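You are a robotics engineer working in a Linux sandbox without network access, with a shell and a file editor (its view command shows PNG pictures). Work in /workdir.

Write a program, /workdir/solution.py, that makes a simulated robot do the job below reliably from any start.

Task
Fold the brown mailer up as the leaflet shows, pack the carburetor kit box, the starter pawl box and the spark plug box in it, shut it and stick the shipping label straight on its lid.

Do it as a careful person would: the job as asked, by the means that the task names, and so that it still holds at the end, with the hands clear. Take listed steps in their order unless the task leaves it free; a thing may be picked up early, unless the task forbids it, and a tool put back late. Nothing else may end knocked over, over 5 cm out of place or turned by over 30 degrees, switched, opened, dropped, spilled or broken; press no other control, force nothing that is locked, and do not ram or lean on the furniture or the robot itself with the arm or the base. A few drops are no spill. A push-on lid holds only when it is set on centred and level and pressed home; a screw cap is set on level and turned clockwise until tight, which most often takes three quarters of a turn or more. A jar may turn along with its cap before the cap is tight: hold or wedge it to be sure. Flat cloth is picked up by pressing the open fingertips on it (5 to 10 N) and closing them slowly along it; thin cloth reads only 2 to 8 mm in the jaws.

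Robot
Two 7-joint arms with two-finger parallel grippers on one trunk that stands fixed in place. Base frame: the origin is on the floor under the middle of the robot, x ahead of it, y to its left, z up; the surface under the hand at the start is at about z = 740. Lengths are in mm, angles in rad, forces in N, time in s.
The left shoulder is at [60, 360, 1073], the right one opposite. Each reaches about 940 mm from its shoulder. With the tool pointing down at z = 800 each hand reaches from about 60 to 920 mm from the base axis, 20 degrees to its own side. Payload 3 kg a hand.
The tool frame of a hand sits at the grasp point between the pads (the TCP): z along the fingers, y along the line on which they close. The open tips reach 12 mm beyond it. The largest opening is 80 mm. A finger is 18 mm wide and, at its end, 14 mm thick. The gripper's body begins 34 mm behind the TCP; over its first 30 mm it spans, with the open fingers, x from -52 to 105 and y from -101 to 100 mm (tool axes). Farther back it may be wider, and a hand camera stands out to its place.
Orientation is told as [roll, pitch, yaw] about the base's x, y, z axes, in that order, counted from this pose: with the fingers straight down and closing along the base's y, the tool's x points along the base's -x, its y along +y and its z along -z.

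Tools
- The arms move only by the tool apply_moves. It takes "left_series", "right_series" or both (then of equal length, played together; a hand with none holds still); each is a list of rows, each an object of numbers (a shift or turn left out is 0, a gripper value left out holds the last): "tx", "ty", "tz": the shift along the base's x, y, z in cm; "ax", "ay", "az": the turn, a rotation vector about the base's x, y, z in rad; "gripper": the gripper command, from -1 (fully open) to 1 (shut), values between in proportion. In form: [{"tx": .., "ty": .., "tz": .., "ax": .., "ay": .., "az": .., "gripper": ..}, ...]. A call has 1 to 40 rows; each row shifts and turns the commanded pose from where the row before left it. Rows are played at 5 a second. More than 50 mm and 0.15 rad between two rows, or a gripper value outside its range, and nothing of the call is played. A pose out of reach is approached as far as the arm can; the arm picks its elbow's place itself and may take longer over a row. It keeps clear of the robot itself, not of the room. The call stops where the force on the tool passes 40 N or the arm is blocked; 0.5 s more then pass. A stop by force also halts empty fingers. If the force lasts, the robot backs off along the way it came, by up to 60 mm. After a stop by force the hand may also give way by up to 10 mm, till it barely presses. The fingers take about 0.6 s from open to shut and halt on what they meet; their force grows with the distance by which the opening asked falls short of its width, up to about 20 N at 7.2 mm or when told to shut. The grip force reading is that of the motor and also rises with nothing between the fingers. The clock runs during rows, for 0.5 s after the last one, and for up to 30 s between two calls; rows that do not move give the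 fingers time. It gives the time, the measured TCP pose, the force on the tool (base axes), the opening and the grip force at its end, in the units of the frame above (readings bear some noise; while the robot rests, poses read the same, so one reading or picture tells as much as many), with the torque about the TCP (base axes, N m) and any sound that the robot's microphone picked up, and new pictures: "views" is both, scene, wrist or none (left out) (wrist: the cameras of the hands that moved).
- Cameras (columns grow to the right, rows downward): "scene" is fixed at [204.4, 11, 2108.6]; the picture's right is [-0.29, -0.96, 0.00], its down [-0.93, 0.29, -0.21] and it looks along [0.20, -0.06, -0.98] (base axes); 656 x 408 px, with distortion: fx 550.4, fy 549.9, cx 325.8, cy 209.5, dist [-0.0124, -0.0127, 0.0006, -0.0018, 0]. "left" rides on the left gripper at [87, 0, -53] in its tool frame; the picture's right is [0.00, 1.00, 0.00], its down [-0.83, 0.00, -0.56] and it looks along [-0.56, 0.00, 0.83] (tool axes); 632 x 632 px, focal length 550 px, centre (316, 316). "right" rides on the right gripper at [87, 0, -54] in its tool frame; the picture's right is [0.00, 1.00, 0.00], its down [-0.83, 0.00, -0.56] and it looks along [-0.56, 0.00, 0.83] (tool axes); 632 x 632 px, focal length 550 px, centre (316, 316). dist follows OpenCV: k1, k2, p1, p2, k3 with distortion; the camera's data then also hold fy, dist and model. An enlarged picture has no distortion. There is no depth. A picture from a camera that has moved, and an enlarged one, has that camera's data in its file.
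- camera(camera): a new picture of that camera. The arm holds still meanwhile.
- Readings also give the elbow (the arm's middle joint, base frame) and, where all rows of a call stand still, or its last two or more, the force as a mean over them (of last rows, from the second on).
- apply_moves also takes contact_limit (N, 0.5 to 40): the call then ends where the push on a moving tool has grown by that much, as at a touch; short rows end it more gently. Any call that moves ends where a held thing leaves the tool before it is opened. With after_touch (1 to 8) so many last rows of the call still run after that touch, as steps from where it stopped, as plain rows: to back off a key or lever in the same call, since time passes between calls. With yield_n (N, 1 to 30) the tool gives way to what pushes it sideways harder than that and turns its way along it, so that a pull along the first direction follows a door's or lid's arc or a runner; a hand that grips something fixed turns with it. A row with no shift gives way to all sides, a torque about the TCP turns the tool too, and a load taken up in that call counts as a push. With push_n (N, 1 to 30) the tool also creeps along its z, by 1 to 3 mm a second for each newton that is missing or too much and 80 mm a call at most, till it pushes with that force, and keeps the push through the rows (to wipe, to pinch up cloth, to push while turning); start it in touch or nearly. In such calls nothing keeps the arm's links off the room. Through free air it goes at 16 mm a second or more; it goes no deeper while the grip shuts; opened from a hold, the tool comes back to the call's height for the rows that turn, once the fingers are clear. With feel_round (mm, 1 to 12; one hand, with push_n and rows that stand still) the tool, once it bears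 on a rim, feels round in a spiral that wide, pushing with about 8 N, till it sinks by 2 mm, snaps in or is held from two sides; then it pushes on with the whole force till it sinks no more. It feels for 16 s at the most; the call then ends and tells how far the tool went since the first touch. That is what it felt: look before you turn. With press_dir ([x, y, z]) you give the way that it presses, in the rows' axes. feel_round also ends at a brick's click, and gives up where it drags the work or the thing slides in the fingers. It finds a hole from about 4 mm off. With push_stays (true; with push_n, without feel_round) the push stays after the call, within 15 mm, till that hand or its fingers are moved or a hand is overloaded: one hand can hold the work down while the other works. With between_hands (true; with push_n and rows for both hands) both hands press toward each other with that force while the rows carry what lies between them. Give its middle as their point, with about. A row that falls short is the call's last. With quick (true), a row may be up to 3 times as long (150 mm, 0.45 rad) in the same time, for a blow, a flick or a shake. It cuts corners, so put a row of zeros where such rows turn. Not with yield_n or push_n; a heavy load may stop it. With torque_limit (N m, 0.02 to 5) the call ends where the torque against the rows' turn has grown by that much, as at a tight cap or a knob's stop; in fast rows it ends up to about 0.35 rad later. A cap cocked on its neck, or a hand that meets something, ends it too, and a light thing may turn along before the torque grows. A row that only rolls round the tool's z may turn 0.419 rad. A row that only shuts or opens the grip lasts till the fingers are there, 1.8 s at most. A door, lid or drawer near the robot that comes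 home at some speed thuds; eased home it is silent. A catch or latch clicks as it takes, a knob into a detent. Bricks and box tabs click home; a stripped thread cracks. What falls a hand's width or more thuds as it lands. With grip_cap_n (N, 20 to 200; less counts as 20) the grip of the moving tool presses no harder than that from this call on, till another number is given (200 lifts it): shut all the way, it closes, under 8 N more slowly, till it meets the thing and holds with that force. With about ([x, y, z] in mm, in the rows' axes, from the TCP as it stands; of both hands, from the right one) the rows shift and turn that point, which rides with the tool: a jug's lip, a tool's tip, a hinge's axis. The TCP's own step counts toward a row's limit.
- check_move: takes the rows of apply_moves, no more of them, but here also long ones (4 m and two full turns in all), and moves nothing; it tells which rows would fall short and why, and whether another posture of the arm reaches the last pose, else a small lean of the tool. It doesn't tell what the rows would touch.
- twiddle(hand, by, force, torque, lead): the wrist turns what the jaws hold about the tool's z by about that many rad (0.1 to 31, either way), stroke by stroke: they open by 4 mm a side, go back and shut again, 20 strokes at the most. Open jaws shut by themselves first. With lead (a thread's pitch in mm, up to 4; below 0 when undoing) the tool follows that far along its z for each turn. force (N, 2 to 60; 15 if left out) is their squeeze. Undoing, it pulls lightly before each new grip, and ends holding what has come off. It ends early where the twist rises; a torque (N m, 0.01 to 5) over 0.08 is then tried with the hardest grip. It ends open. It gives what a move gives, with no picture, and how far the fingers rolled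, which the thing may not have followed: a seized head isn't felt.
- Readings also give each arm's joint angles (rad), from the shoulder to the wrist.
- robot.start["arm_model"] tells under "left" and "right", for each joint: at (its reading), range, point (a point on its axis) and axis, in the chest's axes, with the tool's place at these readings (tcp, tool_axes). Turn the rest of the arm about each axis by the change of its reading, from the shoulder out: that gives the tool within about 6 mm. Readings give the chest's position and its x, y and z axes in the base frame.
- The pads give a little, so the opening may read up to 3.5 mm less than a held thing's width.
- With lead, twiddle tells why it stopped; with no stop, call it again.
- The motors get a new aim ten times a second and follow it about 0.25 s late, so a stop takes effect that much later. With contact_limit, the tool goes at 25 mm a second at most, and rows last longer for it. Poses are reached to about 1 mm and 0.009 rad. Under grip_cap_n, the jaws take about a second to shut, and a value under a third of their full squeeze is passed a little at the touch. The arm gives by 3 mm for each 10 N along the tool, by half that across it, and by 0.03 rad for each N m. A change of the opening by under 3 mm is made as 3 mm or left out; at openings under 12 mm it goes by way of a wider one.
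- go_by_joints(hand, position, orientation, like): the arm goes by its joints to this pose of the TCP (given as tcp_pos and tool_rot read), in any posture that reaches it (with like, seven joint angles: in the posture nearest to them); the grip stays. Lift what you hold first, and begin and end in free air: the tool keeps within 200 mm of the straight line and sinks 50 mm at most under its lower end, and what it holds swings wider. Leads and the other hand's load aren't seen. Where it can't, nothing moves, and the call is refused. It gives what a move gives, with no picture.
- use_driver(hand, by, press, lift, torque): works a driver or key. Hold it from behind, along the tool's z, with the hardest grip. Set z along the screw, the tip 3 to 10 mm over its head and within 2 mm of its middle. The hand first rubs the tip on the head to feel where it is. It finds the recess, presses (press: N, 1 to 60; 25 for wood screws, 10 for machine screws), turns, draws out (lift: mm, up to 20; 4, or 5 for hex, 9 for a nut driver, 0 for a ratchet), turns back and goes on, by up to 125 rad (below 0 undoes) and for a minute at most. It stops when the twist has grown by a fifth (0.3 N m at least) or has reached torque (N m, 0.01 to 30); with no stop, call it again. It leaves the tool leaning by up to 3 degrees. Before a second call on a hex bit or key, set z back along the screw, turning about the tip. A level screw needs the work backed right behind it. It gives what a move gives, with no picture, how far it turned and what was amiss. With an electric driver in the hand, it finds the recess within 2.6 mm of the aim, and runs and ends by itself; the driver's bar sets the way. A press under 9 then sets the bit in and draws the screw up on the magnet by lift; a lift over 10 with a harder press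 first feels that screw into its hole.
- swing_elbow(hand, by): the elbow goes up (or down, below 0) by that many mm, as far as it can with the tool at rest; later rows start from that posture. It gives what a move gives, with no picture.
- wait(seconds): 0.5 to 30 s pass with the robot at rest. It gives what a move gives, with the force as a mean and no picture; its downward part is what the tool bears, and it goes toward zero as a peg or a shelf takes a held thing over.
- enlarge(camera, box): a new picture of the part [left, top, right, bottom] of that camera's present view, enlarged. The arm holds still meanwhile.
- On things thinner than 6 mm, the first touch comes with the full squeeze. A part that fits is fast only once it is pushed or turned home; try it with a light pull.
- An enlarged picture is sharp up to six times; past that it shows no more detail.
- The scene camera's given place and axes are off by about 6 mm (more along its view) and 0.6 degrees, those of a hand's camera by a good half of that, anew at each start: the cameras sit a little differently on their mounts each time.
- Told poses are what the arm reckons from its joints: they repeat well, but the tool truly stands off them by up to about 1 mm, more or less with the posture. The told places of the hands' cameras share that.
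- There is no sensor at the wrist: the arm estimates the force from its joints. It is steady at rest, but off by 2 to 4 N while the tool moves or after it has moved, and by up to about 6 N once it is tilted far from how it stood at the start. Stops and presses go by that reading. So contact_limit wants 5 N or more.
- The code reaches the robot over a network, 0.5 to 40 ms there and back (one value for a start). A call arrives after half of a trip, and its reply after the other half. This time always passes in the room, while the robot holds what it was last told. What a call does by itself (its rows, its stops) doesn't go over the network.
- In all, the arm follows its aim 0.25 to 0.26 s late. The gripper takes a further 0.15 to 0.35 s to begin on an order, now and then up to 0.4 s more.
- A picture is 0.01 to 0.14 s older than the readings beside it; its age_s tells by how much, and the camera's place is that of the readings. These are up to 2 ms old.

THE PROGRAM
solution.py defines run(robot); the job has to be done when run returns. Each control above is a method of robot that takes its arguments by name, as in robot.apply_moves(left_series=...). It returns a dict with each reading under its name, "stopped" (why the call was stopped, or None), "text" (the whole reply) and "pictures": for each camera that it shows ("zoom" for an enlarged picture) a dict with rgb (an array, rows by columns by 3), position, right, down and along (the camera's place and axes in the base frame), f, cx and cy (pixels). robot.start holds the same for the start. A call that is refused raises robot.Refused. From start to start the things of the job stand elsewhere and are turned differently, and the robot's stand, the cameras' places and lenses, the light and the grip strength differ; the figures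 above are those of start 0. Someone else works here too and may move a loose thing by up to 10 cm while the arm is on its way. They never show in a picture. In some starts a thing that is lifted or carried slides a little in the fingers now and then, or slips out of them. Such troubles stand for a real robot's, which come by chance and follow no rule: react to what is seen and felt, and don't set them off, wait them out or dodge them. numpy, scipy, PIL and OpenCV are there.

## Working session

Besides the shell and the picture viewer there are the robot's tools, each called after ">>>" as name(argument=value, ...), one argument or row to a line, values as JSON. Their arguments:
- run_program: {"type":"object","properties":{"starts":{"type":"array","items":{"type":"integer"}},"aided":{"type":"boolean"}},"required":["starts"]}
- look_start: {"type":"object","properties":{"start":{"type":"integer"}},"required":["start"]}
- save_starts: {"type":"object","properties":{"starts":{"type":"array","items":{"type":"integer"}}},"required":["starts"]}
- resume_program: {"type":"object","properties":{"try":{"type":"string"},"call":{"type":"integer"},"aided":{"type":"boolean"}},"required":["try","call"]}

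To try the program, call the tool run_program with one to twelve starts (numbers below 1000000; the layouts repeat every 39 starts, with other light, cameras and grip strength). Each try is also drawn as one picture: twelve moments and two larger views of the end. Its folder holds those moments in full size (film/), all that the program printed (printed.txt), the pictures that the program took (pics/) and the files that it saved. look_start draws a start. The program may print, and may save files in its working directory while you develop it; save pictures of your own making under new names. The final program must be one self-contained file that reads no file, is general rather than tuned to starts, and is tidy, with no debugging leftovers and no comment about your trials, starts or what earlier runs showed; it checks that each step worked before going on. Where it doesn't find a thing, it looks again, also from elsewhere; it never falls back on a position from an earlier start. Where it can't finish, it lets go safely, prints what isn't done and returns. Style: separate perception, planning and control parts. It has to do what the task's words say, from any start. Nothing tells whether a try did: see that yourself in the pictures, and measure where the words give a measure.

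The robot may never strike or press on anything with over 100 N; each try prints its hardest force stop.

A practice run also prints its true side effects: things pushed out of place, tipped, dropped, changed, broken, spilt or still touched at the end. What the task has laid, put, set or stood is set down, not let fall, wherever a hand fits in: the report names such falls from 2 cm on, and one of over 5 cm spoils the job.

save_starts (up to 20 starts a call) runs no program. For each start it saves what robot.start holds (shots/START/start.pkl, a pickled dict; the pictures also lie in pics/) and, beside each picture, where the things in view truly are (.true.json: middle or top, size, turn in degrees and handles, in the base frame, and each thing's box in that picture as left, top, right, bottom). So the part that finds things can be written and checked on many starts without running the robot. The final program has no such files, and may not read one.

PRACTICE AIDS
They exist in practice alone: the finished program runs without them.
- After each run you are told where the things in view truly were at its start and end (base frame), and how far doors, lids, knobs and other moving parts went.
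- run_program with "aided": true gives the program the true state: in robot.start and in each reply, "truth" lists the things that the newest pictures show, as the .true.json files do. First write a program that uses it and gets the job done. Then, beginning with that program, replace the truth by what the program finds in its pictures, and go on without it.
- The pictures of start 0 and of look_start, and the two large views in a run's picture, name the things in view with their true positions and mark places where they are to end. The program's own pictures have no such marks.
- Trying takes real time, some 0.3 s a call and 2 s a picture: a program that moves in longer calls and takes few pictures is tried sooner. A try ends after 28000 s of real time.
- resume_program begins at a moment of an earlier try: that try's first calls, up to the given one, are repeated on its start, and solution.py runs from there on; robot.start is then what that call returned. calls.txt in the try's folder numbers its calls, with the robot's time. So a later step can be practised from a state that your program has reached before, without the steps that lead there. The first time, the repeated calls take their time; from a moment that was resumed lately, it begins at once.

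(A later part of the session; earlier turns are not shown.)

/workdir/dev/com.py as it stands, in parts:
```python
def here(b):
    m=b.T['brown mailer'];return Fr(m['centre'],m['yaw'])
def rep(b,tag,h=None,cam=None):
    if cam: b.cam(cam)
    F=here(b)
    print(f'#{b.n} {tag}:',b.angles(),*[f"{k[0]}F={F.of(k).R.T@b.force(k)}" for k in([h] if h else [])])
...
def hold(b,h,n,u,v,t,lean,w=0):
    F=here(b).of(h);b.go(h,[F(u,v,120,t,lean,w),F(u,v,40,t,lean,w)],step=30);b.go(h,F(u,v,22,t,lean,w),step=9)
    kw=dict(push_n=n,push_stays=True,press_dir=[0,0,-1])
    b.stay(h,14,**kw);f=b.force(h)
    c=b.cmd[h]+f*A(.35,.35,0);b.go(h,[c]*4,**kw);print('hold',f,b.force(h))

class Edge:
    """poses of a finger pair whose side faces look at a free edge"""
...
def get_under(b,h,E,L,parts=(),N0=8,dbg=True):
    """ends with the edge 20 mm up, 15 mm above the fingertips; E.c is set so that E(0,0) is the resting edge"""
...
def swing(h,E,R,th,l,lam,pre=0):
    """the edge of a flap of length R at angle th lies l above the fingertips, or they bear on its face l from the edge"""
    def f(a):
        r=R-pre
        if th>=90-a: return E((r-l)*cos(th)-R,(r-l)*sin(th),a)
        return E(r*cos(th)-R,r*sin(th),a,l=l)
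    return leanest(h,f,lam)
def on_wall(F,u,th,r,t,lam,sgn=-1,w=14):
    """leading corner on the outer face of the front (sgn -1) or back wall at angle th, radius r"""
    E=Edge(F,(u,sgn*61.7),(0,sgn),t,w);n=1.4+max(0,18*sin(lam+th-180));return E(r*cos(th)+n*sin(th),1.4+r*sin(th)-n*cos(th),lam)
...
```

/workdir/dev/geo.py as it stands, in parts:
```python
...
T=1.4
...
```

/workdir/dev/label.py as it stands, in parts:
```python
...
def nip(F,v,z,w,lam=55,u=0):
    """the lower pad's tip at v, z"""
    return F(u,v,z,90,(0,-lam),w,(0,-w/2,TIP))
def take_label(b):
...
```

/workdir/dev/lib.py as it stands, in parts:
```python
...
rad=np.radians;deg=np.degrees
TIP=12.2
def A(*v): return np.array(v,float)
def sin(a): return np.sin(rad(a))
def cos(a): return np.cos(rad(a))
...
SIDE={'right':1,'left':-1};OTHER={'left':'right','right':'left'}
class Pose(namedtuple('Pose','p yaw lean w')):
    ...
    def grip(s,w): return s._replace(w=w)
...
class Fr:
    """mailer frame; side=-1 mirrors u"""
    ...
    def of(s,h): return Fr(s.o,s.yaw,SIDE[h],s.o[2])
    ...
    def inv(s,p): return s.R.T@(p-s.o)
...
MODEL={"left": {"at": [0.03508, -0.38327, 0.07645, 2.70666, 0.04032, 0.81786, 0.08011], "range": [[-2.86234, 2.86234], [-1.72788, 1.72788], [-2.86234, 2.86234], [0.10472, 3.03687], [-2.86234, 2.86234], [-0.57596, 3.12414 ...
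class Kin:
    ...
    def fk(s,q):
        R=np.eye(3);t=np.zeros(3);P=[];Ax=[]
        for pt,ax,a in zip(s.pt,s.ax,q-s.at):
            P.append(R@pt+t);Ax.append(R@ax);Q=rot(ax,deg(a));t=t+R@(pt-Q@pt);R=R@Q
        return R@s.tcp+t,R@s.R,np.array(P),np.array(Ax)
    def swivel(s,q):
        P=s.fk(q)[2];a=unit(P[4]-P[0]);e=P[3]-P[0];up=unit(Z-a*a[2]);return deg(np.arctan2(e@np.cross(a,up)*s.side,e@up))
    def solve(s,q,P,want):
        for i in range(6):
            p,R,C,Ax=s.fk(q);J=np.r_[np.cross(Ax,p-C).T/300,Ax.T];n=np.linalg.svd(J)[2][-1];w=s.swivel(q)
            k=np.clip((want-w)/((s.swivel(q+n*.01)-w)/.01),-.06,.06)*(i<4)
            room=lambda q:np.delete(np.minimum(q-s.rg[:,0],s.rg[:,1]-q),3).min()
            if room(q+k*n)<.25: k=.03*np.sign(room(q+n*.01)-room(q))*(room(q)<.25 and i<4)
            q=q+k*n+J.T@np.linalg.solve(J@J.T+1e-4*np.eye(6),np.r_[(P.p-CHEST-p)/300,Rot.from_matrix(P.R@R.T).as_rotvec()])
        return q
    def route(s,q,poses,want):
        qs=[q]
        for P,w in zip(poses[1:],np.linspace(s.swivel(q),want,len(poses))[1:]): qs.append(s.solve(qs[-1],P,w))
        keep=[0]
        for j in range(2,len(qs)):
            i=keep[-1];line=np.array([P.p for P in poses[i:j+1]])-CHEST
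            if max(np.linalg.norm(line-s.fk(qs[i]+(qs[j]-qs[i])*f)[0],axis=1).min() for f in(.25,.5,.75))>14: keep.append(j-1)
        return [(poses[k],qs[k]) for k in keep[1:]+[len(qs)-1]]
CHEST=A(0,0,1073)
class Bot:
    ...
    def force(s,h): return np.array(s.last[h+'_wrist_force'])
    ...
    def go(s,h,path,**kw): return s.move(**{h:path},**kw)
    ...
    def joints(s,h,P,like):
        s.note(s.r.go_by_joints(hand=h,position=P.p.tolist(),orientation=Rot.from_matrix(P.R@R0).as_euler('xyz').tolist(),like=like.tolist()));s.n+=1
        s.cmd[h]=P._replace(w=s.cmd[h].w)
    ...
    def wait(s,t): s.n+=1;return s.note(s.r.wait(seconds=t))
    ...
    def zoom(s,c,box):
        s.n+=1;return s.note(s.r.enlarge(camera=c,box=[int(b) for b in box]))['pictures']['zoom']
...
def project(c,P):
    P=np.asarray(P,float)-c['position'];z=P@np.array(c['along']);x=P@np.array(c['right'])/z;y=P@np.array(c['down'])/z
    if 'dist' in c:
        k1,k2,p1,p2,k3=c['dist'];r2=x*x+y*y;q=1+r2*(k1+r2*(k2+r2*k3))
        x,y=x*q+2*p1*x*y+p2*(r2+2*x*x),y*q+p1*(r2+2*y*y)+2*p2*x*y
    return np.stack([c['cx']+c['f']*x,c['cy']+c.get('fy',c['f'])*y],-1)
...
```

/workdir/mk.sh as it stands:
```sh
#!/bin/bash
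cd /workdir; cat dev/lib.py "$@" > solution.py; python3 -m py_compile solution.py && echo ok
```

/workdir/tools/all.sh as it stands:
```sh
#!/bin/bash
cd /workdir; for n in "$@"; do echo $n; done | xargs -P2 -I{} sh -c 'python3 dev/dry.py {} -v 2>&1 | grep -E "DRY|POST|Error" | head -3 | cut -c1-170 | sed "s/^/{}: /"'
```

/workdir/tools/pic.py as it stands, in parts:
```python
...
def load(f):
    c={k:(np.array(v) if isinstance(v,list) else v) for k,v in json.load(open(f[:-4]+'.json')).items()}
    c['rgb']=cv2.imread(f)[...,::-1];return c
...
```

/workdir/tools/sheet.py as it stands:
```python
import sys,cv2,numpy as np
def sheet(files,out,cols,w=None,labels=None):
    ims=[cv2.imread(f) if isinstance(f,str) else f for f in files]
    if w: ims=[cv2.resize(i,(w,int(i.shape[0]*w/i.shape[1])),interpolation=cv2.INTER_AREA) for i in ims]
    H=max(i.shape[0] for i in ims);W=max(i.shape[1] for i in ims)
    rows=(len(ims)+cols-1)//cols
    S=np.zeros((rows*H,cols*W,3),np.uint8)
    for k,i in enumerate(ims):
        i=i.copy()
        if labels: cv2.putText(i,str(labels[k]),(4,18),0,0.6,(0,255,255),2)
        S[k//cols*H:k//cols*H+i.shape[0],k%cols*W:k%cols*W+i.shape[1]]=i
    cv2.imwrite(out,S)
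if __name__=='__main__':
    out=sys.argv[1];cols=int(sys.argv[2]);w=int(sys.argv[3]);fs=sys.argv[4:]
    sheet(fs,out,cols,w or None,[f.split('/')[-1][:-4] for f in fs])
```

```bash
cd /workdir && sed -i 's/(0,-w\/2,TIP)/(0,w\/2,TIP)/' dev/label.py && cat > /tmp/ik.py <<'E'
import sys,json;sys.path.insert(0,'/workdir/dev')
from geo import *
from scipy.optimize import least_squares
K=Kin(MODEL['right'],'right');rng=np.random.default_rng(0)
def best(P,n=14):
    out=[]
    for i in range(n):
        q=A(rng.uniform(-2,1),rng.uniform(.2,1.3),rng.uniform(-.5,1.8),2.3,rng.uniform(-2.6,2),rng.uniform(-.3,1.5),rng.uniform(-3,1.5))
        for it in range(60):
            p,R,C,Ax=K.fk(q);J=np.r_[np.cross(Ax,p-C).T/300,Ax.T];e=np.r_[(P.p-CHEST-p)/300,Rot.from_matrix(P.R@R.T).as_rotvec()]
            g=np.exp(-4*(q-K.rg[:,0]))-np.exp(-4*(K.rg[:,1]-q));nv=np.linalg.svd(J)[2][-1]
            d=J.T@np.linalg.solve(J@J.T+1e-3*np.eye(6),e)+nv*np.clip(nv@g*.5,-.08,.08)*(it<52);q=q+d/max(1,abs(d).max()/.4)
        C=K.fk(q)[2]+CHEST
        if np.linalg.norm(e)<.003 and C[4,2]>815 and -15<K.swivel(q)<85 and q[1]>0: out.append((np.minimum(q-K.rg[:,0],K.rg[:,1]-q).min(),K.swivel(q),q))
    return max(out,key=lambda o:o[0]) if out else (-9,0,0)
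def pose(F,az,lam=55):
    d=A(sin(az),-cos(az));pt=A(38*sin(az)/max(abs(sin(az)),.7071)*(az!=0),-50)-12*d if abs(az)<80 else A(38*np.sign(az),-40)-12*d
    return F(*pt,0,90+az,lam*d,0)
for n in (0,9,14,21,24,32,2,20,35,7):
    t=[t for t in json.load(open(f'/workdir/shots/{n}/pics/000_scene.true.json'))['things'] if t['name']=='shipping label'][0]
    print(n,t['centre'][:2],t['yaw'],*[f"| {az}: {r[0]:.2f} sw{r[1]:.0f} {np.round(r[2],1)[[3,4,5,6]] if r[0]>-9 else ''}" for az in(0,45,90) for r in[best(pose(Fr(t['centre'],t['yaw'],1,815),az),6)]])
for x in(440,520,600): print('box',x,*[f"| {az}: {r[0]:.2f} sw{r[1]:.0f} {np.round(r[2],1)[[3,4,5,6]] if r[0]>-9 else ''}" for az in(0,45,90) for r in[best(pose(Fr((x,0),-90,1,815),az),6)]])
E
python3 /tmp/ik.py
```

```text
0 [479.0, -344.0] -121.0 | 0: 0.23 sw-0 [ 2.8 -2.2  0.8  1.4] | 45: -9.00 sw0  | 90: 0.26 sw18 [2.8 1.6 0.6 1.8]
9 [504.0, -519.0] -97.0 | 0: -0.03 sw85 [ 2.7 -2.9  0.6 -0.5] | 45: 0.41 sw67 [ 2.6 -0.7  0.2 -2.8] | 90: 0.30 sw71 [ 2.2 -0.5  1.1 -3.3]
14 [474.0, -442.0] -66.0 | 0: 0.37 sw72 [ 2.6 -2.4  0.1 -1.2] | 45: 0.45 sw69 [ 2.5 -0.6  0.7 -3.2] | 90: 0.16 sw76 [ 2.1 -0.7  1.5 -3.5]
21 [496.0, -531.0] -56.0 | 0: 0.41 sw66 [ 2.6 -0.8  0.1 -2.8] | 45: 0.30 sw70 [ 2.1 -0.5  1.1 -3.4] | 90: 0.00 sw83 [ 1.7 -0.8  1.9 -3.6]
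24 [490.0, -388.0] -67.0 | 0: 0.25 sw82 [ 2.7 -2.6  0.3 -1. ] | 45: 0.44 sw69 [ 2.6 -0.6  0.5 -3.1] | 90: 0.22 sw74 [ 2.2 -0.6  1.3 -3.4]
32 [465.0, -416.0] -90.0 | 0: -9.00 sw0  | 45: 0.25 sw14 [2.7 1.5 0.7 1.8] | 90: 0.34 sw71 [ 2.5 -0.6  1.  -3.3]
2 [689.0, -279.0] -122.0 | 0: 0.87 sw11 [ 2.2 -2.   0.9  1. ] | 45: 0.05 sw67 [ 2.3 -2.8  0.6  0. ] | 90: 0.49 sw61 [ 2.3 -0.5 -0.  -2.7]
20 [601.0, -200.0] -107.0 | 0: 0.68 sw-14 [ 2.4 -2.1  0.5  1.3] | 45: 0.04 sw5 [2.5 2.8 0.6 1.6] | 90: 0.52 sw63 [ 2.5 -0.5  0.1 -2.9]
35 [783.0, -345.0] -95.0 | 0: 0.22 sw40 [ 1.9 -2.6  0.6  0.5] | 45: 0.48 sw57 [ 2.  -0.4 -0.1 -2.6] | 90: 0.36 sw63 [ 1.6 -0.2  0.9 -3.3]
7 [675.0, -340.0] -69.0 | 0: 0.27 sw16 [2.2 2.6 0.4 1.6] | 45: 0.48 sw62 [ 2.2 -0.2  0.4 -3.1] | 90: 0.21 sw70 [ 1.6 -0.4  1.4 -3.4]
box 440 | 0: 0.53 sw32 [ 2.5 -2.1  1.3  1. ] | 45: -0.09 sw63 [ 2.6 -3.   0.8  0.2] | 90: 0.49 sw59 [ 2.4 -2.  -0.1 -1.4]
box 520 | 0: 0.73 sw-6 [ 2.3 -2.   0.7  1.2] | 45: -0.00 sw72 [ 2.4 -2.9  0.7 -0.1] | 90: 0.50 sw62 [ 2.4 -0.7 -0.  -2.6]
box 600 | 0: 0.68 sw25 [ 2.2 -2.2  1.   0.8] | 45: 0.10 sw71 [ 2.2 -2.8  0.5 -0.2] | 90: 0.44 sw64 [ 2.2 -0.4  0.2 -2.8]
```

```bash
cd /workdir && python3 - <<'E'
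s=open('dev/lib.py').read()
s=s.replace("    def route(s,q,poses,want):",'''    def ease(s,q,P,n=50,gain=.5):
        for it in range(n):
            p,R,C,Ax=s.fk(q);J=np.r_[np.cross(Ax,p-C).T/300,Ax.T];e=np.r_[(P.p-CHEST-p)/300,Rot.from_matrix(P.R@R.T).as_rotvec()]
            g=np.exp(-4*(q-s.rg[:,0]))-np.exp(-4*(s.rg[:,1]-q));nv=np.linalg.svd(J)[2][-1]
            d=J.T@np.linalg.solve(J@J.T+1e-3*np.eye(6),e)+nv*np.clip(nv@g*gain,-.08,.08)*(it<n-6);q=q+d/max(1,abs(d).max()/.4)
        ok=np.linalg.norm(e)<.003 and C[4,2]+CHEST[2]>815 and -15<s.swivel(q)<80 and q[1]>0
        return (np.minimum(q-s.rg[:,0],s.rg[:,1]-q).min() if ok else -9),q
    def best(s,P):
        return max((s.ease(A(-.3-o,.5+.5*o,.2+o,2.3,q5,.5,q7),P) for o in(0,1) for q5,q7 in((-.5,-2.8),(-2,0),(-2,1.3),(2,1.5))),key=lambda r:r[0])
    def route(s,q,poses,want):''')
open('dev/lib.py','w').write(s)
open('dev/label.py','w').write('''def nip(F,v,z,w,lam,u=0):
    """the lower pad's tip at v, z"""
    return F(u,v,z,90,(0,-lam),w,(0,w/2,TIP))
def job(b):
    t=b.T['shipping label'];L=Fr(t['centre'],t['yaw'],1,815);h='right'
    lam={689:55,601:45,652:35}.get(round(t['centre'][0]),45);N=lambda v,z,w:nip(L,v,z,w,lam);K=b.arm[h]
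    def tell(tag):
        t=b.T['shipping label'];print(tag,L.inv(A(*t['centre'])),t['yaw'],t['tilt'],t['foot_top_z'],b.force(h),b.last['right_grip_width'])
    m,q=K.best(N(-40,0,0));H=N(-60,90,0);m2,q=K.ease(q,H,20,0);print('POSTURE',lam,m,m2,q)
    tv,tz=-50+14*sin(lam),-14*cos(lam)-3;w=(4-tz)/sin(lam)
    b.joints(h,H,q);S=N(tv-22,tz,w)
    b.go(h,[S+Z*30,S],step=20);b.go(h,N(tv,tz,w),step=6,views='wrist')
    b.go(h,[N(tv,tz+9,w),N(tv,tz+14,w/2),N(tv+2,tz+18,0)]+[N(tv+2,tz+18,0)]*3,step=5,views='wrist');tell('shut')
    b.go(h,[N(-30,30,0),N(-15,70,0),N(-5,130,0)],step=12,views='wrist');tell('up')
    if b.dry:return
    c=b.r.start['pictures']['scene']
    def look(tag):
        p=project(c,L.p(0,20,30));b.zoom('scene',[p[0]-55,p[1]-45,p[0]+55,p[1]+45]);tell(tag)
    look('hang')
    for v,z in((20,75),(10,50),(-8,14)):
        b.go(h,N(v,z,0),step=8,views='wrist');tell(f'{v} {z}')
    b.go(h,[N(-8,14,0).grip(16)]*4+[N(-40,16,16),N(-70,40,16)],step=7,views='wrist');look('end')
''')
E
./mk.sh dev/com.py dev/label.py; tools/all.sh 2 20 13
```

```text
ok
2: POSTURE 55 0.8695779098775729 0.7578639532052116 [ 0.   0.3  0.3  2.3 -1.8  0.8  0.8]
2:    DRY call 2: {'right f-/feeder': (4.0, 5)}
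2:    DRY call 3: {'right f-/feeder': (4.0, 0), 'right f+/feeder': (-11.5, 3)}
20: POSTURE 45 0.6647916287781515 0.5460740005764717 [ 0.   0.1  0.4  2.5 -1.8  0.5  0.7]
20:    DRY call 2: {'right f-/feeder': (4.0, 5)}
20:    DRY call 3: {'right f-/feeder': (4.0, 0), 'right f+/feeder': (-9.9, 3)}
13: POSTURE 35 0.679500463445998 0.6200129098988065 [-1.3  0.4  1.2  2.4 -1.9  0.3 -0. ]
13:    DRY call 2: {'right f-/feeder': (4.0, 5)}
13:    DRY call 3: {'right f-/feeder': (4.0, 0), 'right f+/feeder': (-8.0, 3)}
```

>>> run_program(
  starts=[2,20,13],
  aided=true,
)

```text
start 2: the program ran to its end; ended at 21 s after 11 calls; force stops 0; side effects: none; picture: runs/052_start2/film.png
truly, at the start (base frame, mm): brown mailer middle [526.0, -13.0, 741.0], turned -68.0 degrees; carburetor kit box middle [377.0, 276.0, 748.0], turned -76.0 degrees; brown mailer inside top [530.0, -12.0, 743.0], turned -68.0 degrees; starter pawl box middle [704.0, 293.0, 748.0], turned -164.0 degrees; spark plug box middle [547.0, 339.0, 751.0], turned -137.0 degrees; shipping label middle [689.0, -279.0, 815.0], turned -122.0 degrees; brown mailer right wall top middle [590.0, -167.0, 741.0], turned to 0.0 degrees (shut 90.0, open 0.0); brown mailer right outer wall middle [576.0, -134.0, 741.0], turned to 0.0 degrees (shut 90.0, open 0.0); brown mailer right inner wall middle [603.0, -200.0, 741.0], turned to 0.0 degrees (shut 90.0, open 0.0); brown mailer right back ear middle [659.0, -91.0, 741.0], turned to 0.0 degrees (shut 90.0, open 0.0); label feeder middle [717.0, -296.0, 777.0], turned -122.0 degrees; brown mailer back wall middle [613.0, 23.0, 741.0], turned to -0.0 degrees (shut 90.0, open 0.0); brown mailer right lid wing middle [742.0, -44.0,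 741.0], turned to 0.0 degrees (shut 90.0, open 0.0); brown mailer left inner wall middle [449.0, 174.0, 741.0], turned to 0.0 degrees (shut 90.0, open 0.0); brown mailer front wall middle [440.0, -49.0, 741.0], turned to 0.0 degrees (shut 90.0, open 0.0); brown mailer left wall top middle [463.0, 141.0, 741.0], turned to 0.0 degrees (shut 90.0, open 0.0)
truly, at the end (base frame, mm): brown mailer middle [526.0, -13.0, 741.0], turned -68.0 degrees; carburetor kit box middle [377.0, 276.0, 748.0], turned -76.0 degrees; brown mailer inside top [530.0, -12.0, 743.0], turned -68.0 degrees; starter pawl box middle [704.0, 293.0, 748.0], turned -164.0 degrees; spark plug box middle [547.0, 339.0, 751.0], turned -137.0 degrees; shipping label middle [711.0, -292.0, 815.0], turned -122.0 degrees; brown mailer right inner wall middle [603.0, -200.0, 741.0], turned to 0.0 degrees (shut 90.0, open 0.0); label feeder middle [717.0, -296.0, 777.0], turned -122.0 degrees; brown mailer right outer wall middle [576.0, -134.0, 741.0], turned to 0.0 degrees (shut 90.0, open 0.0); brown mailer right back ear middle [659.0, -91.0, 741.0], turned to 0.0 degrees (shut 90.0, open 0.0); brown mailer right front ear middle [487.0, -162.0, 741.0], turned to -0.0 degrees (shut 90.0, open 0.0); brown mailer right lid wing middle [742.0, -44.0, 741.0], turned to 0.0 degrees (shut 90.0, open 0.0); brown mailer back wall middle [613.0, 23.0, 741.0], turned to -0.0 degrees (shut 90.0, open 0.0); brown mailer front wall middle [440.0, -49.0, 741.0], turned to 0.0 degrees (shut 90.0, open 0.0); brown mailer left inner wall middle [449.0, 174.0, 741.0], turned to 0.0 degrees (shut 90.0, open 0.0); brown mailer left wall top middle [463.0, 141.0, 741.0], turned to 0.0 degrees (shut 90.0, open 0.0)
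truly, parts that move: brown mailer right wall top turns from 90 (shut) to 0 (open) degrees: 0 at the start, 0 to 0 on the way, 0 at the end; brown mailer right outer wall turns from 90 (shut) to 0 (open) degrees: 0 at the start, 0 to 0 on the way, 0 at the end; brown mailer right inner wall turns from 90 (shut) to 0 (open) degrees: 0 at the start, 0 to 0 on the way, 0 at the end; brown mailer right back ear turns from 90 (shut) to 0 (open) degrees: 0 at the start, 0 to 0 on the way, 0 at the end; brown mailer back wall turns from 90 (shut) to 0 (open) degrees: -0 at the start, -0 to -0 on the way, -0 at the end; brown mailer right lid wing turns from 90 (shut) to 0 (open) degrees: 0 at the start, 0 to 0 on the way, 0 at the end; brown mailer left inner wall turns from 90 (shut) to 0 (open) degrees: 0 at the start, 0 to 0 on the way, 0 at the end; brown mailer front wall turns from 90 (shut) to 0 (open) degrees: 0 at the start, 0 to 0 on the way, 0 at the end
POSTURE 55 0.8695779098775729 0.7578639532052116 [ 0.   0.3  0.3  2.3 -1.8  0.8  0.8]
shut [-0.2  2.2 10. ] -122.0 0 [815.0, 834.0] [ 3.  -2.1  6.8] 0.5
up [ -0.2  21.1 105. ] -122.0 43 [886.0, 953.0] [ 1.4  2.  -2.1] 0.5
hang [ -0.2  21.1 104. ] -122.0 43 [886.0, 953.0] [ 1.4  2.  -2.1] 0.5
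20 75 [-0.3 45.8 49. ] -122.0 44 [830.0, 897.0] [ 0.2  1.5 -1.5] 0.5
10 50 [-0.2 40.  29. ] -122.0 36 [815.0, 873.0] [ 0.9 -0.8 -0.5] 0.5
-8 14 [ 0.  28.3 11. ] -122.0 3 [815.0, 836.0] [ 2.  -0.1 -0.4] 0.5
end [-0.6 25.5  0. ] -122.0 0 [815.0, 816.0] [ 1.8 -0.6 -1.3] 16.3

start 20: the program ran to its end; ended at 20 s after 11 calls; force stops 0; side effects: none; picture: runs/052_start20/film.png
truly, at the start (base frame, mm): brown mailer middle [434.0, 145.0, 741.0], turned -105.0 degrees; carburetor kit box middle [737.0, 305.0, 748.0], turned -99.0 degrees; brown mailer inside top [437.0, 144.0, 743.0], turned -105.0 degrees; starter pawl box middle [616.0, 315.0, 748.0], turned -134.0 degrees; spark plug box middle [675.0, 422.0, 751.0], turned 109.0 degrees; shipping label middle [601.0, -200.0, 815.0], turned -107.0 degrees; brown mailer right back ear middle [491.0, 2.0, 741.0], turned to 0.0 degrees (shut 90.0, open 0.0); brown mailer right inner wall middle [380.0, -50.0, 741.0], turned to 0.0 degrees (shut 90.0, open 0.0); brown mailer right wall top middle [389.0, -16.0, 741.0], turned to 0.0 degrees (shut 90.0, open 0.0); brown mailer right lid wing middle [585.0, -12.0, 741.0], turned to 0.0 degrees (shut 90.0, open 0.0); brown mailer right outer wall middle [399.0, 19.0, 741.0], turned to 0.0 degrees (shut 90.0, open 0.0); label feeder middle [632.0, -210.0, 777.0], turned -107.0 degrees; brown mailer back wall middle [524.0, 120.0, 741.0], turned to -0.0 degrees (shut 90.0, open 0.0); brown mailer right front ear middle [312.0, 51.0, 741.0], turned to -0.0 degrees (shut 90.0, open 0.0); brown mailer lid middle [613.0, 96.0, 741.0], turned to -0.0 degrees (shut 90.0, open 0.0); brown mailer left inner wall middle [487.0, 340.0, 741.0], turned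 to 0.0 degrees (shut 90.0, open 0.0)
truly, at the end (base frame, mm): brown mailer middle [434.0, 145.0, 741.0], turned -105.0 degrees; carburetor kit box middle [737.0, 305.0, 748.0], turned -99.0 degrees; brown mailer inside top [437.0, 144.0, 743.0], turned -105.0 degrees; starter pawl box middle [616.0, 315.0, 748.0], turned -134.0 degrees; spark plug box middle [675.0, 422.0, 751.0], turned 109.0 degrees; shipping label middle [622.0, -207.0, 815.0], turned -107.0 degrees; label feeder middle [632.0, -210.0, 777.0], turned -107.0 degrees; brown mailer right lid wing middle [585.0, -12.0, 741.0], turned to 0.0 degrees (shut 90.0, open 0.0); brown mailer right back ear middle [491.0, 2.0, 741.0], turned to 0.0 degrees (shut 90.0, open 0.0); brown mailer right inner wall middle [380.0, -50.0, 741.0], turned to 0.0 degrees (shut 90.0, open 0.0); brown mailer right wall top middle [389.0, -16.0, 741.0], turned to 0.0 degrees (shut 90.0, open 0.0); brown mailer right outer wall middle [399.0, 19.0, 741.0], turned to 0.0 degrees (shut 90.0, open 0.0); brown mailer lid middle [613.0, 96.0, 741.0], turned to -0.0 degrees (shut 90.0, open 0.0); brown mailer back wall middle [524.0, 120.0, 741.0], turned to -0.0 degrees (shut 90.0, open 0.0); brown mailer tuck flap middle [699.0, 72.0, 741.0], turned to -0.0 degrees (shut 90.0, open 0.0); brown mailer left inner wall middle [487.0, 340.0, 741.0], turned to 0.0 degrees (shut 90.0, open 0.0)
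truly, parts that move: brown mailer right back ear turns from 90 (shut) to 0 (open) degrees: 0 at the start, 0 to 0 on the way, 0 at the end; brown mailer right inner wall turns from 90 (shut) to 0 (open) degrees: 0 at the start, 0 to 0 on the way, 0 at the end; brown mailer right wall top turns from 90 (shut) to 0 (open) degrees: 0 at the start, 0 to 0 on the way, 0 at the end; brown mailer right lid wing turns from 90 (shut) to 0 (open) degrees: 0 at the start, 0 to 0 on the way, 0 at the end; brown mailer right outer wall turns from 90 (shut) to 0 (open) degrees: 0 at the start, 0 to 0 on the way, 0 at the end; brown mailer back wall turns from 90 (shut) to 0 (open) degrees: -0 at the start, -0 to -0 on the way, -0 at the end; brown mailer right front ear turns from 90 (shut) to 0 (open) degrees: -0 at the start, -0 to -0 on the way, -0 at the end; brown mailer lid turns from 90 (shut) to 0 (open) degrees: -0 at the start, -0 to -0 on the way, -0 at the end
POSTURE 45 0.6647916287781515 0.5460740005764717 [ 0.   0.1  0.4  2.5 -1.8  0.5  0.7]
shut [ 0.1  3.2 11. ] -107.0 0 [815.0, 837.0] [12.2 -1.6 12.2] 0.9
up [  1.1  17.1 102. ] -107.0 52 [879.0, 956.0] [-1.   0.6  1.4] 0.3
hang [  1.1  17.1 102. ] -107.0 52 [879.0, 956.0] [-1.   0.6  1.4] 0.3
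20 75 [ 1.  41.1 47. ] -107.0 53 [823.0, 900.0] [-0.6 -0.3  1.9] 0.3
10 50 [ 0.4 39.8 30. ] -107.0 37 [815.0, 876.0] [-0.1 -0.5  1.3] 0.3
-8 14 [ 0.3 26.2 13. ] -107.0 2 [815.0, 840.0] [-0.7 -0.2  1.7] 0.3
end [ 0.6 22.1  0. ] -107.0 0 [815.0, 816.0] [-0.1 -0.4  2.2] 16.4

start 13: the program ran to its end; ended at 22 s after 11 calls; force stops 0; side effects: none; picture: runs/052_start13/film.png
truly, at the start (base frame, mm): brown mailer middle [557.0, -17.0, 741.0], turned -91.0 degrees; carburetor kit box middle [653.0, 317.0, 748.0], turned 100.0 degrees; brown mailer inside top [561.0, -18.0, 743.0], turned -91.0 degrees; starter pawl box middle [776.0, 419.0, 748.0], turned -11.0 degrees; spark plug box middle [541.0, 386.0, 751.0], turned 116.0 degrees; shipping label middle [652.0, -371.0, 815.0], turned -95.0 degrees; brown mailer right outer wall middle [556.0, -148.0, 741.0], turned to 0.0 degrees (shut 90.0, open 0.0); brown mailer right wall top middle [555.0, -184.0, 741.0], turned to 0.0 degrees (shut 90.0, open 0.0); brown mailer right front ear middle [463.0, -139.0, 741.0], turned to -0.0 degrees (shut 90.0, open 0.0); brown mailer right inner wall middle [555.0, -220.0, 741.0], turned to 0.0 degrees (shut 90.0, open 0.0); brown mailer right back ear middle [649.0, -141.0, 741.0], turned to 0.0 degrees (shut 90.0, open 0.0); brown mailer front wall middle [464.0, -16.0, 741.0], turned to 0.0 degrees (shut 90.0, open 0.0); brown mailer left inner wall middle [560.0, 185.0, 741.0], turned to 0.0 degrees (shut 90.0, open 0.0); brown mailer back wall middle [652.0, -19.0, 741.0], turned to -0.0 degrees (shut 90.0, open 0.0); brown mailer left wall top middle [559.0, 149.0, 741.0], turned to 0.0 degrees (shut 90.0, open 0.0); brown mailer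 left front ear middle [466.0, 106.0, 741.0], turned to -0.0 degrees (shut 90.0, open 0.0)
truly, at the end (base frame, mm): brown mailer middle [557.0, -17.0, 741.0], turned -91.0 degrees; carburetor kit box middle [653.0, 317.0, 748.0], turned 100.0 degrees; brown mailer inside top [561.0, -18.0, 743.0], turned -91.0 degrees; starter pawl box middle [776.0, 419.0, 748.0], turned -11.0 degrees; spark plug box middle [541.0, 386.0, 751.0], turned 116.0 degrees; shipping label middle [674.0, -373.0, 815.0], turned -95.0 degrees; label feeder middle [685.0, -374.0, 777.0], turned -95.0 degrees; brown mailer right inner wall middle [555.0, -220.0, 741.0], turned to 0.0 degrees (shut 90.0, open 0.0); brown mailer right wall top middle [555.0, -184.0, 741.0], turned to 0.0 degrees (shut 90.0, open 0.0); brown mailer right outer wall middle [556.0, -148.0, 741.0], turned to 0.0 degrees (shut 90.0, open 0.0); brown mailer right back ear middle [649.0, -141.0, 741.0], turned to 0.0 degrees (shut 90.0, open 0.0); brown mailer right front ear middle [463.0, -139.0, 741.0], turned to -0.0 degrees (shut 90.0, open 0.0); brown mailer right lid wing middle [743.0, -131.0, 741.0], turned to 0.0 degrees (shut 90.0, open 0.0); brown mailer left inner wall middle [560.0, 185.0, 741.0], turned to 0.0 degrees (shut 90.0, open 0.0); brown mailer left wall top middle [559.0, 149.0, 741.0], turned to 0.0 degrees (shut 90.0, open 0.0); brown mailer left front ear middle [466.0, 106.0, 741.0], turned to -0.0 degrees (shut 90.0, open 0.0)
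truly, parts that move: brown mailer right outer wall turns from 90 (shut) to 0 (open) degrees: 0 at the start, 0 to 0 on the way, 0 at the end; brown mailer right wall top turns from 90 (shut) to 0 (open) degrees: 0 at the start, 0 to 0 on the way, 0 at the end; brown mailer right front ear turns from 90 (shut) to 0 (open) degrees: -0 at the start, -0 to -0 on the way, -0 at the end; brown mailer right inner wall turns from 90 (shut) to 0 (open) degrees: 0 at the start, 0 to 0 on the way, 0 at the end; brown mailer right back ear turns from 90 (shut) to 0 (open) degrees: 0 at the start, 0 to 0 on the way, 0 at the end; brown mailer front wall turns from 90 (shut) to 0 (open) degrees: 0 at the start, 0 to 0 on the way, 0 at the end; brown mailer left inner wall turns from 90 (shut) to 0 (open) degrees: 0 at the start, 0 to 0 on the way, 0 at the end; brown mailer back wall turns from 90 (shut) to 0 (open) degrees: -0 at the start, -0 to -0 on the way, -0 at the end
POSTURE 35 0.679500463445998 0.6200129098988065 [-1.3  0.4  1.2  2.4 -1.9  0.3 -0. ]
shut [-0.4 -7.1 23. ] -95.0 45 [815.0, 862.0] [10.7  0.1 20.2] 3.1
up [-1.1 13.  97. ] -95.0 60 [869.0, 955.0] [ 0.1  0.8 -1.6] 0.4
hang [-1.1 13.  97. ] -95.0 61 [869.0, 955.0] [ 0.1  0.8 -1.6] 0.4
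20 75 [-0.4 39.1 43. ] -95.0 57 [815.0, 901.0] [ 0.8 -1.6  0.1] 0.4
10 50 [-0.5 40.1 30. ] -95.0 37 [815.0, 876.0] [-0.6 -0.3 -1.8] 0.4
-8 14 [-0.5 29.1 14. ] -95.0 0 [815.0, 843.0] [ 4.5 -2.4  3.6] 0.4
end [ 0.1 22.1  0. ] -95.0 0 [815.0, 816.0] [ 1.  -0.8  0.3] 16.4
```

```bash
cd /workdir; for d in $(ls -d runs/* | tail -3); do echo $(basename $d) $(stat -c %y $d/solution.py $d/first.pkl $d/last.pkl 2>/dev/null| cut -c12-19) $(tail -1 $d/calls.txt 2>/dev/null| cut -d' ' -f1,2); done
```

```text
052_start13 00:42:03 00:42:03 00:44:18 11 21.6
052_start2 00:42:08 00:42:08 00:44:13 11 20.5
052_start20 00:42:07 00:42:08 00:44:10 11 20.2
```

```bash
cd /workdir && python3 tools/sheet.py v/a.png 5 300 $(ls runs/052_start20/pics/*.png | grep -v 000_ | head -10)
```

```text
(no output)
```

View /workdir/v/a.png

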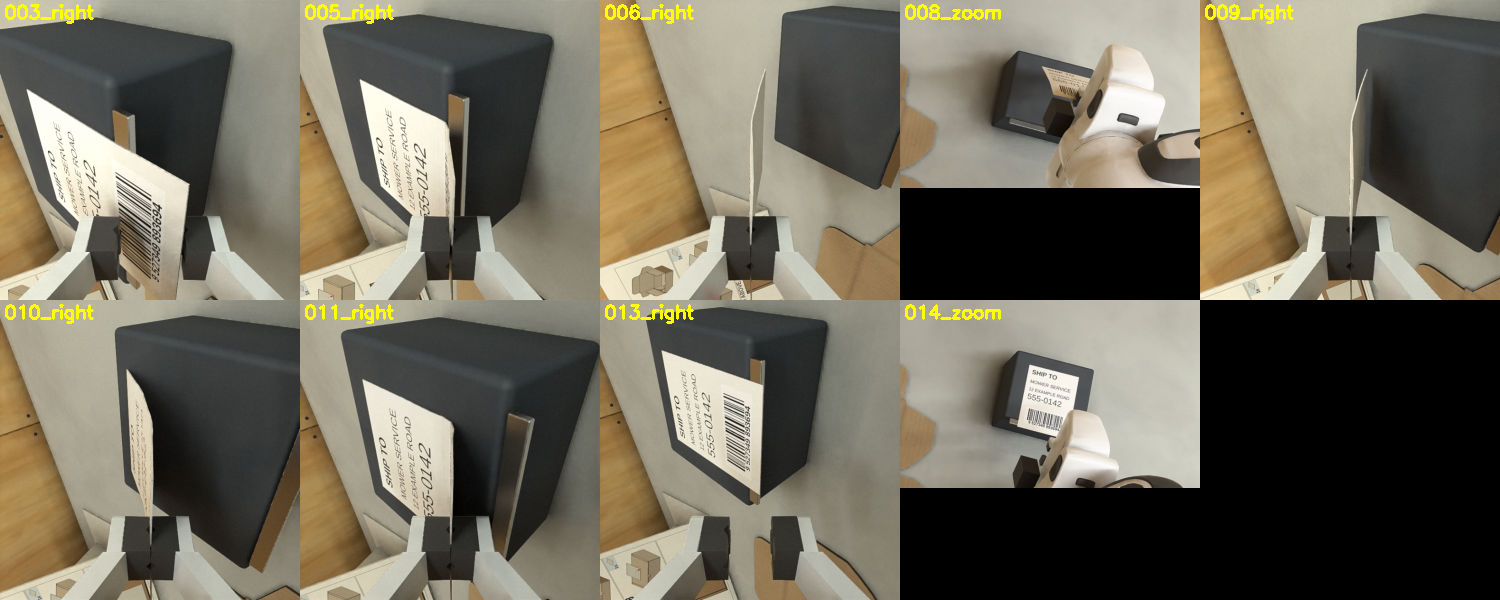

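```bash
cd /workdir && grep -E '^#.*(125|135|140|145|150|held|free)' runs/041_start24/printed.txt | cut -c1-150; cat > dev/front.py <<'E'
def begin(b,h,P,want=40):
    K=b.arm[h];az=np.arctan2(360+P.p[1]*SIDE[h],P.p[0]-60)
    q=K.ease(A(az-1,.75,.9,2.4,-1.2,.65,az+.8-rad(P.yaw*SIDE[h])),P,20,0)[1]
    for i in range(6):q=K.solve(q,P,want)
    b.joints(h,P,q);b.go(h,P)
def front(b,var=0):
    F=here(b);L=F.of('left')
    begin(b,'left',L(100,-130,130,180,w=14),50);begin(b,'right',F(100,50,140,180,(15,15)),45)
    hold(b,'right',18,-30,33,180,(14,24));h='left';F=here(b).of(h)
    E=Edge(F,(32,-126.3),(0,-1),180);get_under(b,h,E,64.6,['front wall'],dbg=False);rep(b,'under',h)
    W=lambda th,r=56:on_wall(F,32,th,r,180,np.interp(th,(55,120),(35,44)))
    b.go(h,[swing(h,E,64.6,th,l,lam,.5) for th,l,lam in((24,11,10),(32,10,22),(42,9,32),(55,8,35))]+[W(th) for th in range(70,151,10)],step=8,views='wrist');rep(b,'150',h)
    b.wait(6)
    b.go(h,[W(th,58) for th in(125,100,70)],step=15,views='wrist');rep(b,'rest',h)
    b.go(h,[W(th,58) for th in(100,125,140,150)+((158,165) if var else ())],step=10,views='wrist');rep(b,f'again {var}',h)
    b.wait(3 if var else 20)
    b.go(h,[W(th,58) for th in(140,120,100,70)],step=15,views='wrist');rep(b,'rest',h)
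E
cat > dev/job.py <<'E'
def job(b):
    front(b,int(b.T['brown mailer']['centre'][0])%2)
E
./mk.sh dev/com.py dev/front.py dev/job.py; tools/all.sh 13 17 14 27 32 33 4 16
```

```text
#11 125: front=123 | [440.0, 30.0, 741.0] -92.0 t0 lF=[-2.3 -2.2  1.8]
#12 135: front=133 | [440.0, 30.0, 741.0] -92.0 t0 lF=[-0.3 -1.1  1.4]
#13 140: Lfe=-2 front=136 | [440.0, 30.0, 741.0] -92.0 t0 lF=[ 1.2 -3.1  6.2]
#14 145: Lfe=-7 front=139 | [440.0, 30.0, 741.0] -92.0 t0 lF=[-1.9 -4.5  8.1]
#15 150: Lfe=-14 front=142 | [440.0, 30.0, 741.0] -92.0 t0 lF=[-0.1 -5.5 12.2]
#17 held: Lfe=-18 Rfe=-18 front=143 | [440.0, 30.0, 741.0] -92.0 t0 lF=[-0.7 -5.5  9.6]
#21 free: Lfe=-7 Rfe=-7 front=85 | [438.0, 30.0, 742.0] -92.0 t0
ok
17:    DRY call 15: {'hands cam/blk': (27.6, 13)}
17:    DRY call 16: {'hands cam/blk': (20.5, 24)}
17:    DRY call 19: {'hands cam/blk': (20.0, 8), 'left hand/arm': (43.58, 8)}
13:    DRY call 15: {'hands cam/blk': (27.6, 13)}
13:    DRY call 16: {'hands cam/blk': (20.5, 24)}
13:    DRY call 19: {'hands cam/blk': (9.2, 10), 'left hand/arm': (40.59, 10)}
14:    DRY call 15: {'hands cam/blk': (27.6, 13)}
14:    DRY call 16: {'hands cam/blk': (20.5, 24)}
14:    DRY call 19: {'hands cam/blk': (20.0, 8), 'left hand/arm': (43.57, 8)}
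27:    DRY call 15: {'hands cam/blk': (27.6, 13)}
27:    DRY call 16: {'hands cam/blk': (20.5, 24)}
27:    DRY call 19: {'hands cam/blk': (9.2, 10), 'left hand/arm': (40.59, 10)}
32:    DRY call 15: {'hands cam/blk': (27.6, 13)}
32:    DRY call 16: {'hands cam/blk': (20.5, 24)}
32:    DRY call 19: {'hands cam/blk': (20.0, 8), 'left hand/arm': (43.57, 8)}
33:    DRY call 15: {'hands cam/blk': (27.6, 13)}
33:    DRY call 16: {'hands cam/blk': (20.5, 24)}
33:    DRY call 19: {'hands cam/blk': (20.0, 8), 'left hand/arm': (43.58, 8)}
4:    DRY call 15: {'hands cam/blk': (27.6, 13)}
4:    DRY call 16: {'hands cam/blk': (20.5, 24)}
4:    DRY call 19: {'hands cam/blk': (9.2, 10), 'left hand/arm': (40.59, 10)}
16:    DRY call 15: {'hands cam/blk': (27.6, 13)}
16:    DRY call 16: {'hands cam/blk': (20.5, 24)}
16:    DRY call 19: {'hands cam/blk': (9.2, 10), 'left hand/arm': (40.59, 10)}
```

```bash
cd /workdir && sed -i 's/((158,165) if var/((157,) if var/' dev/front.py && ./mk.sh dev/com.py dev/front.py dev/job.py
```

```text
ok
```

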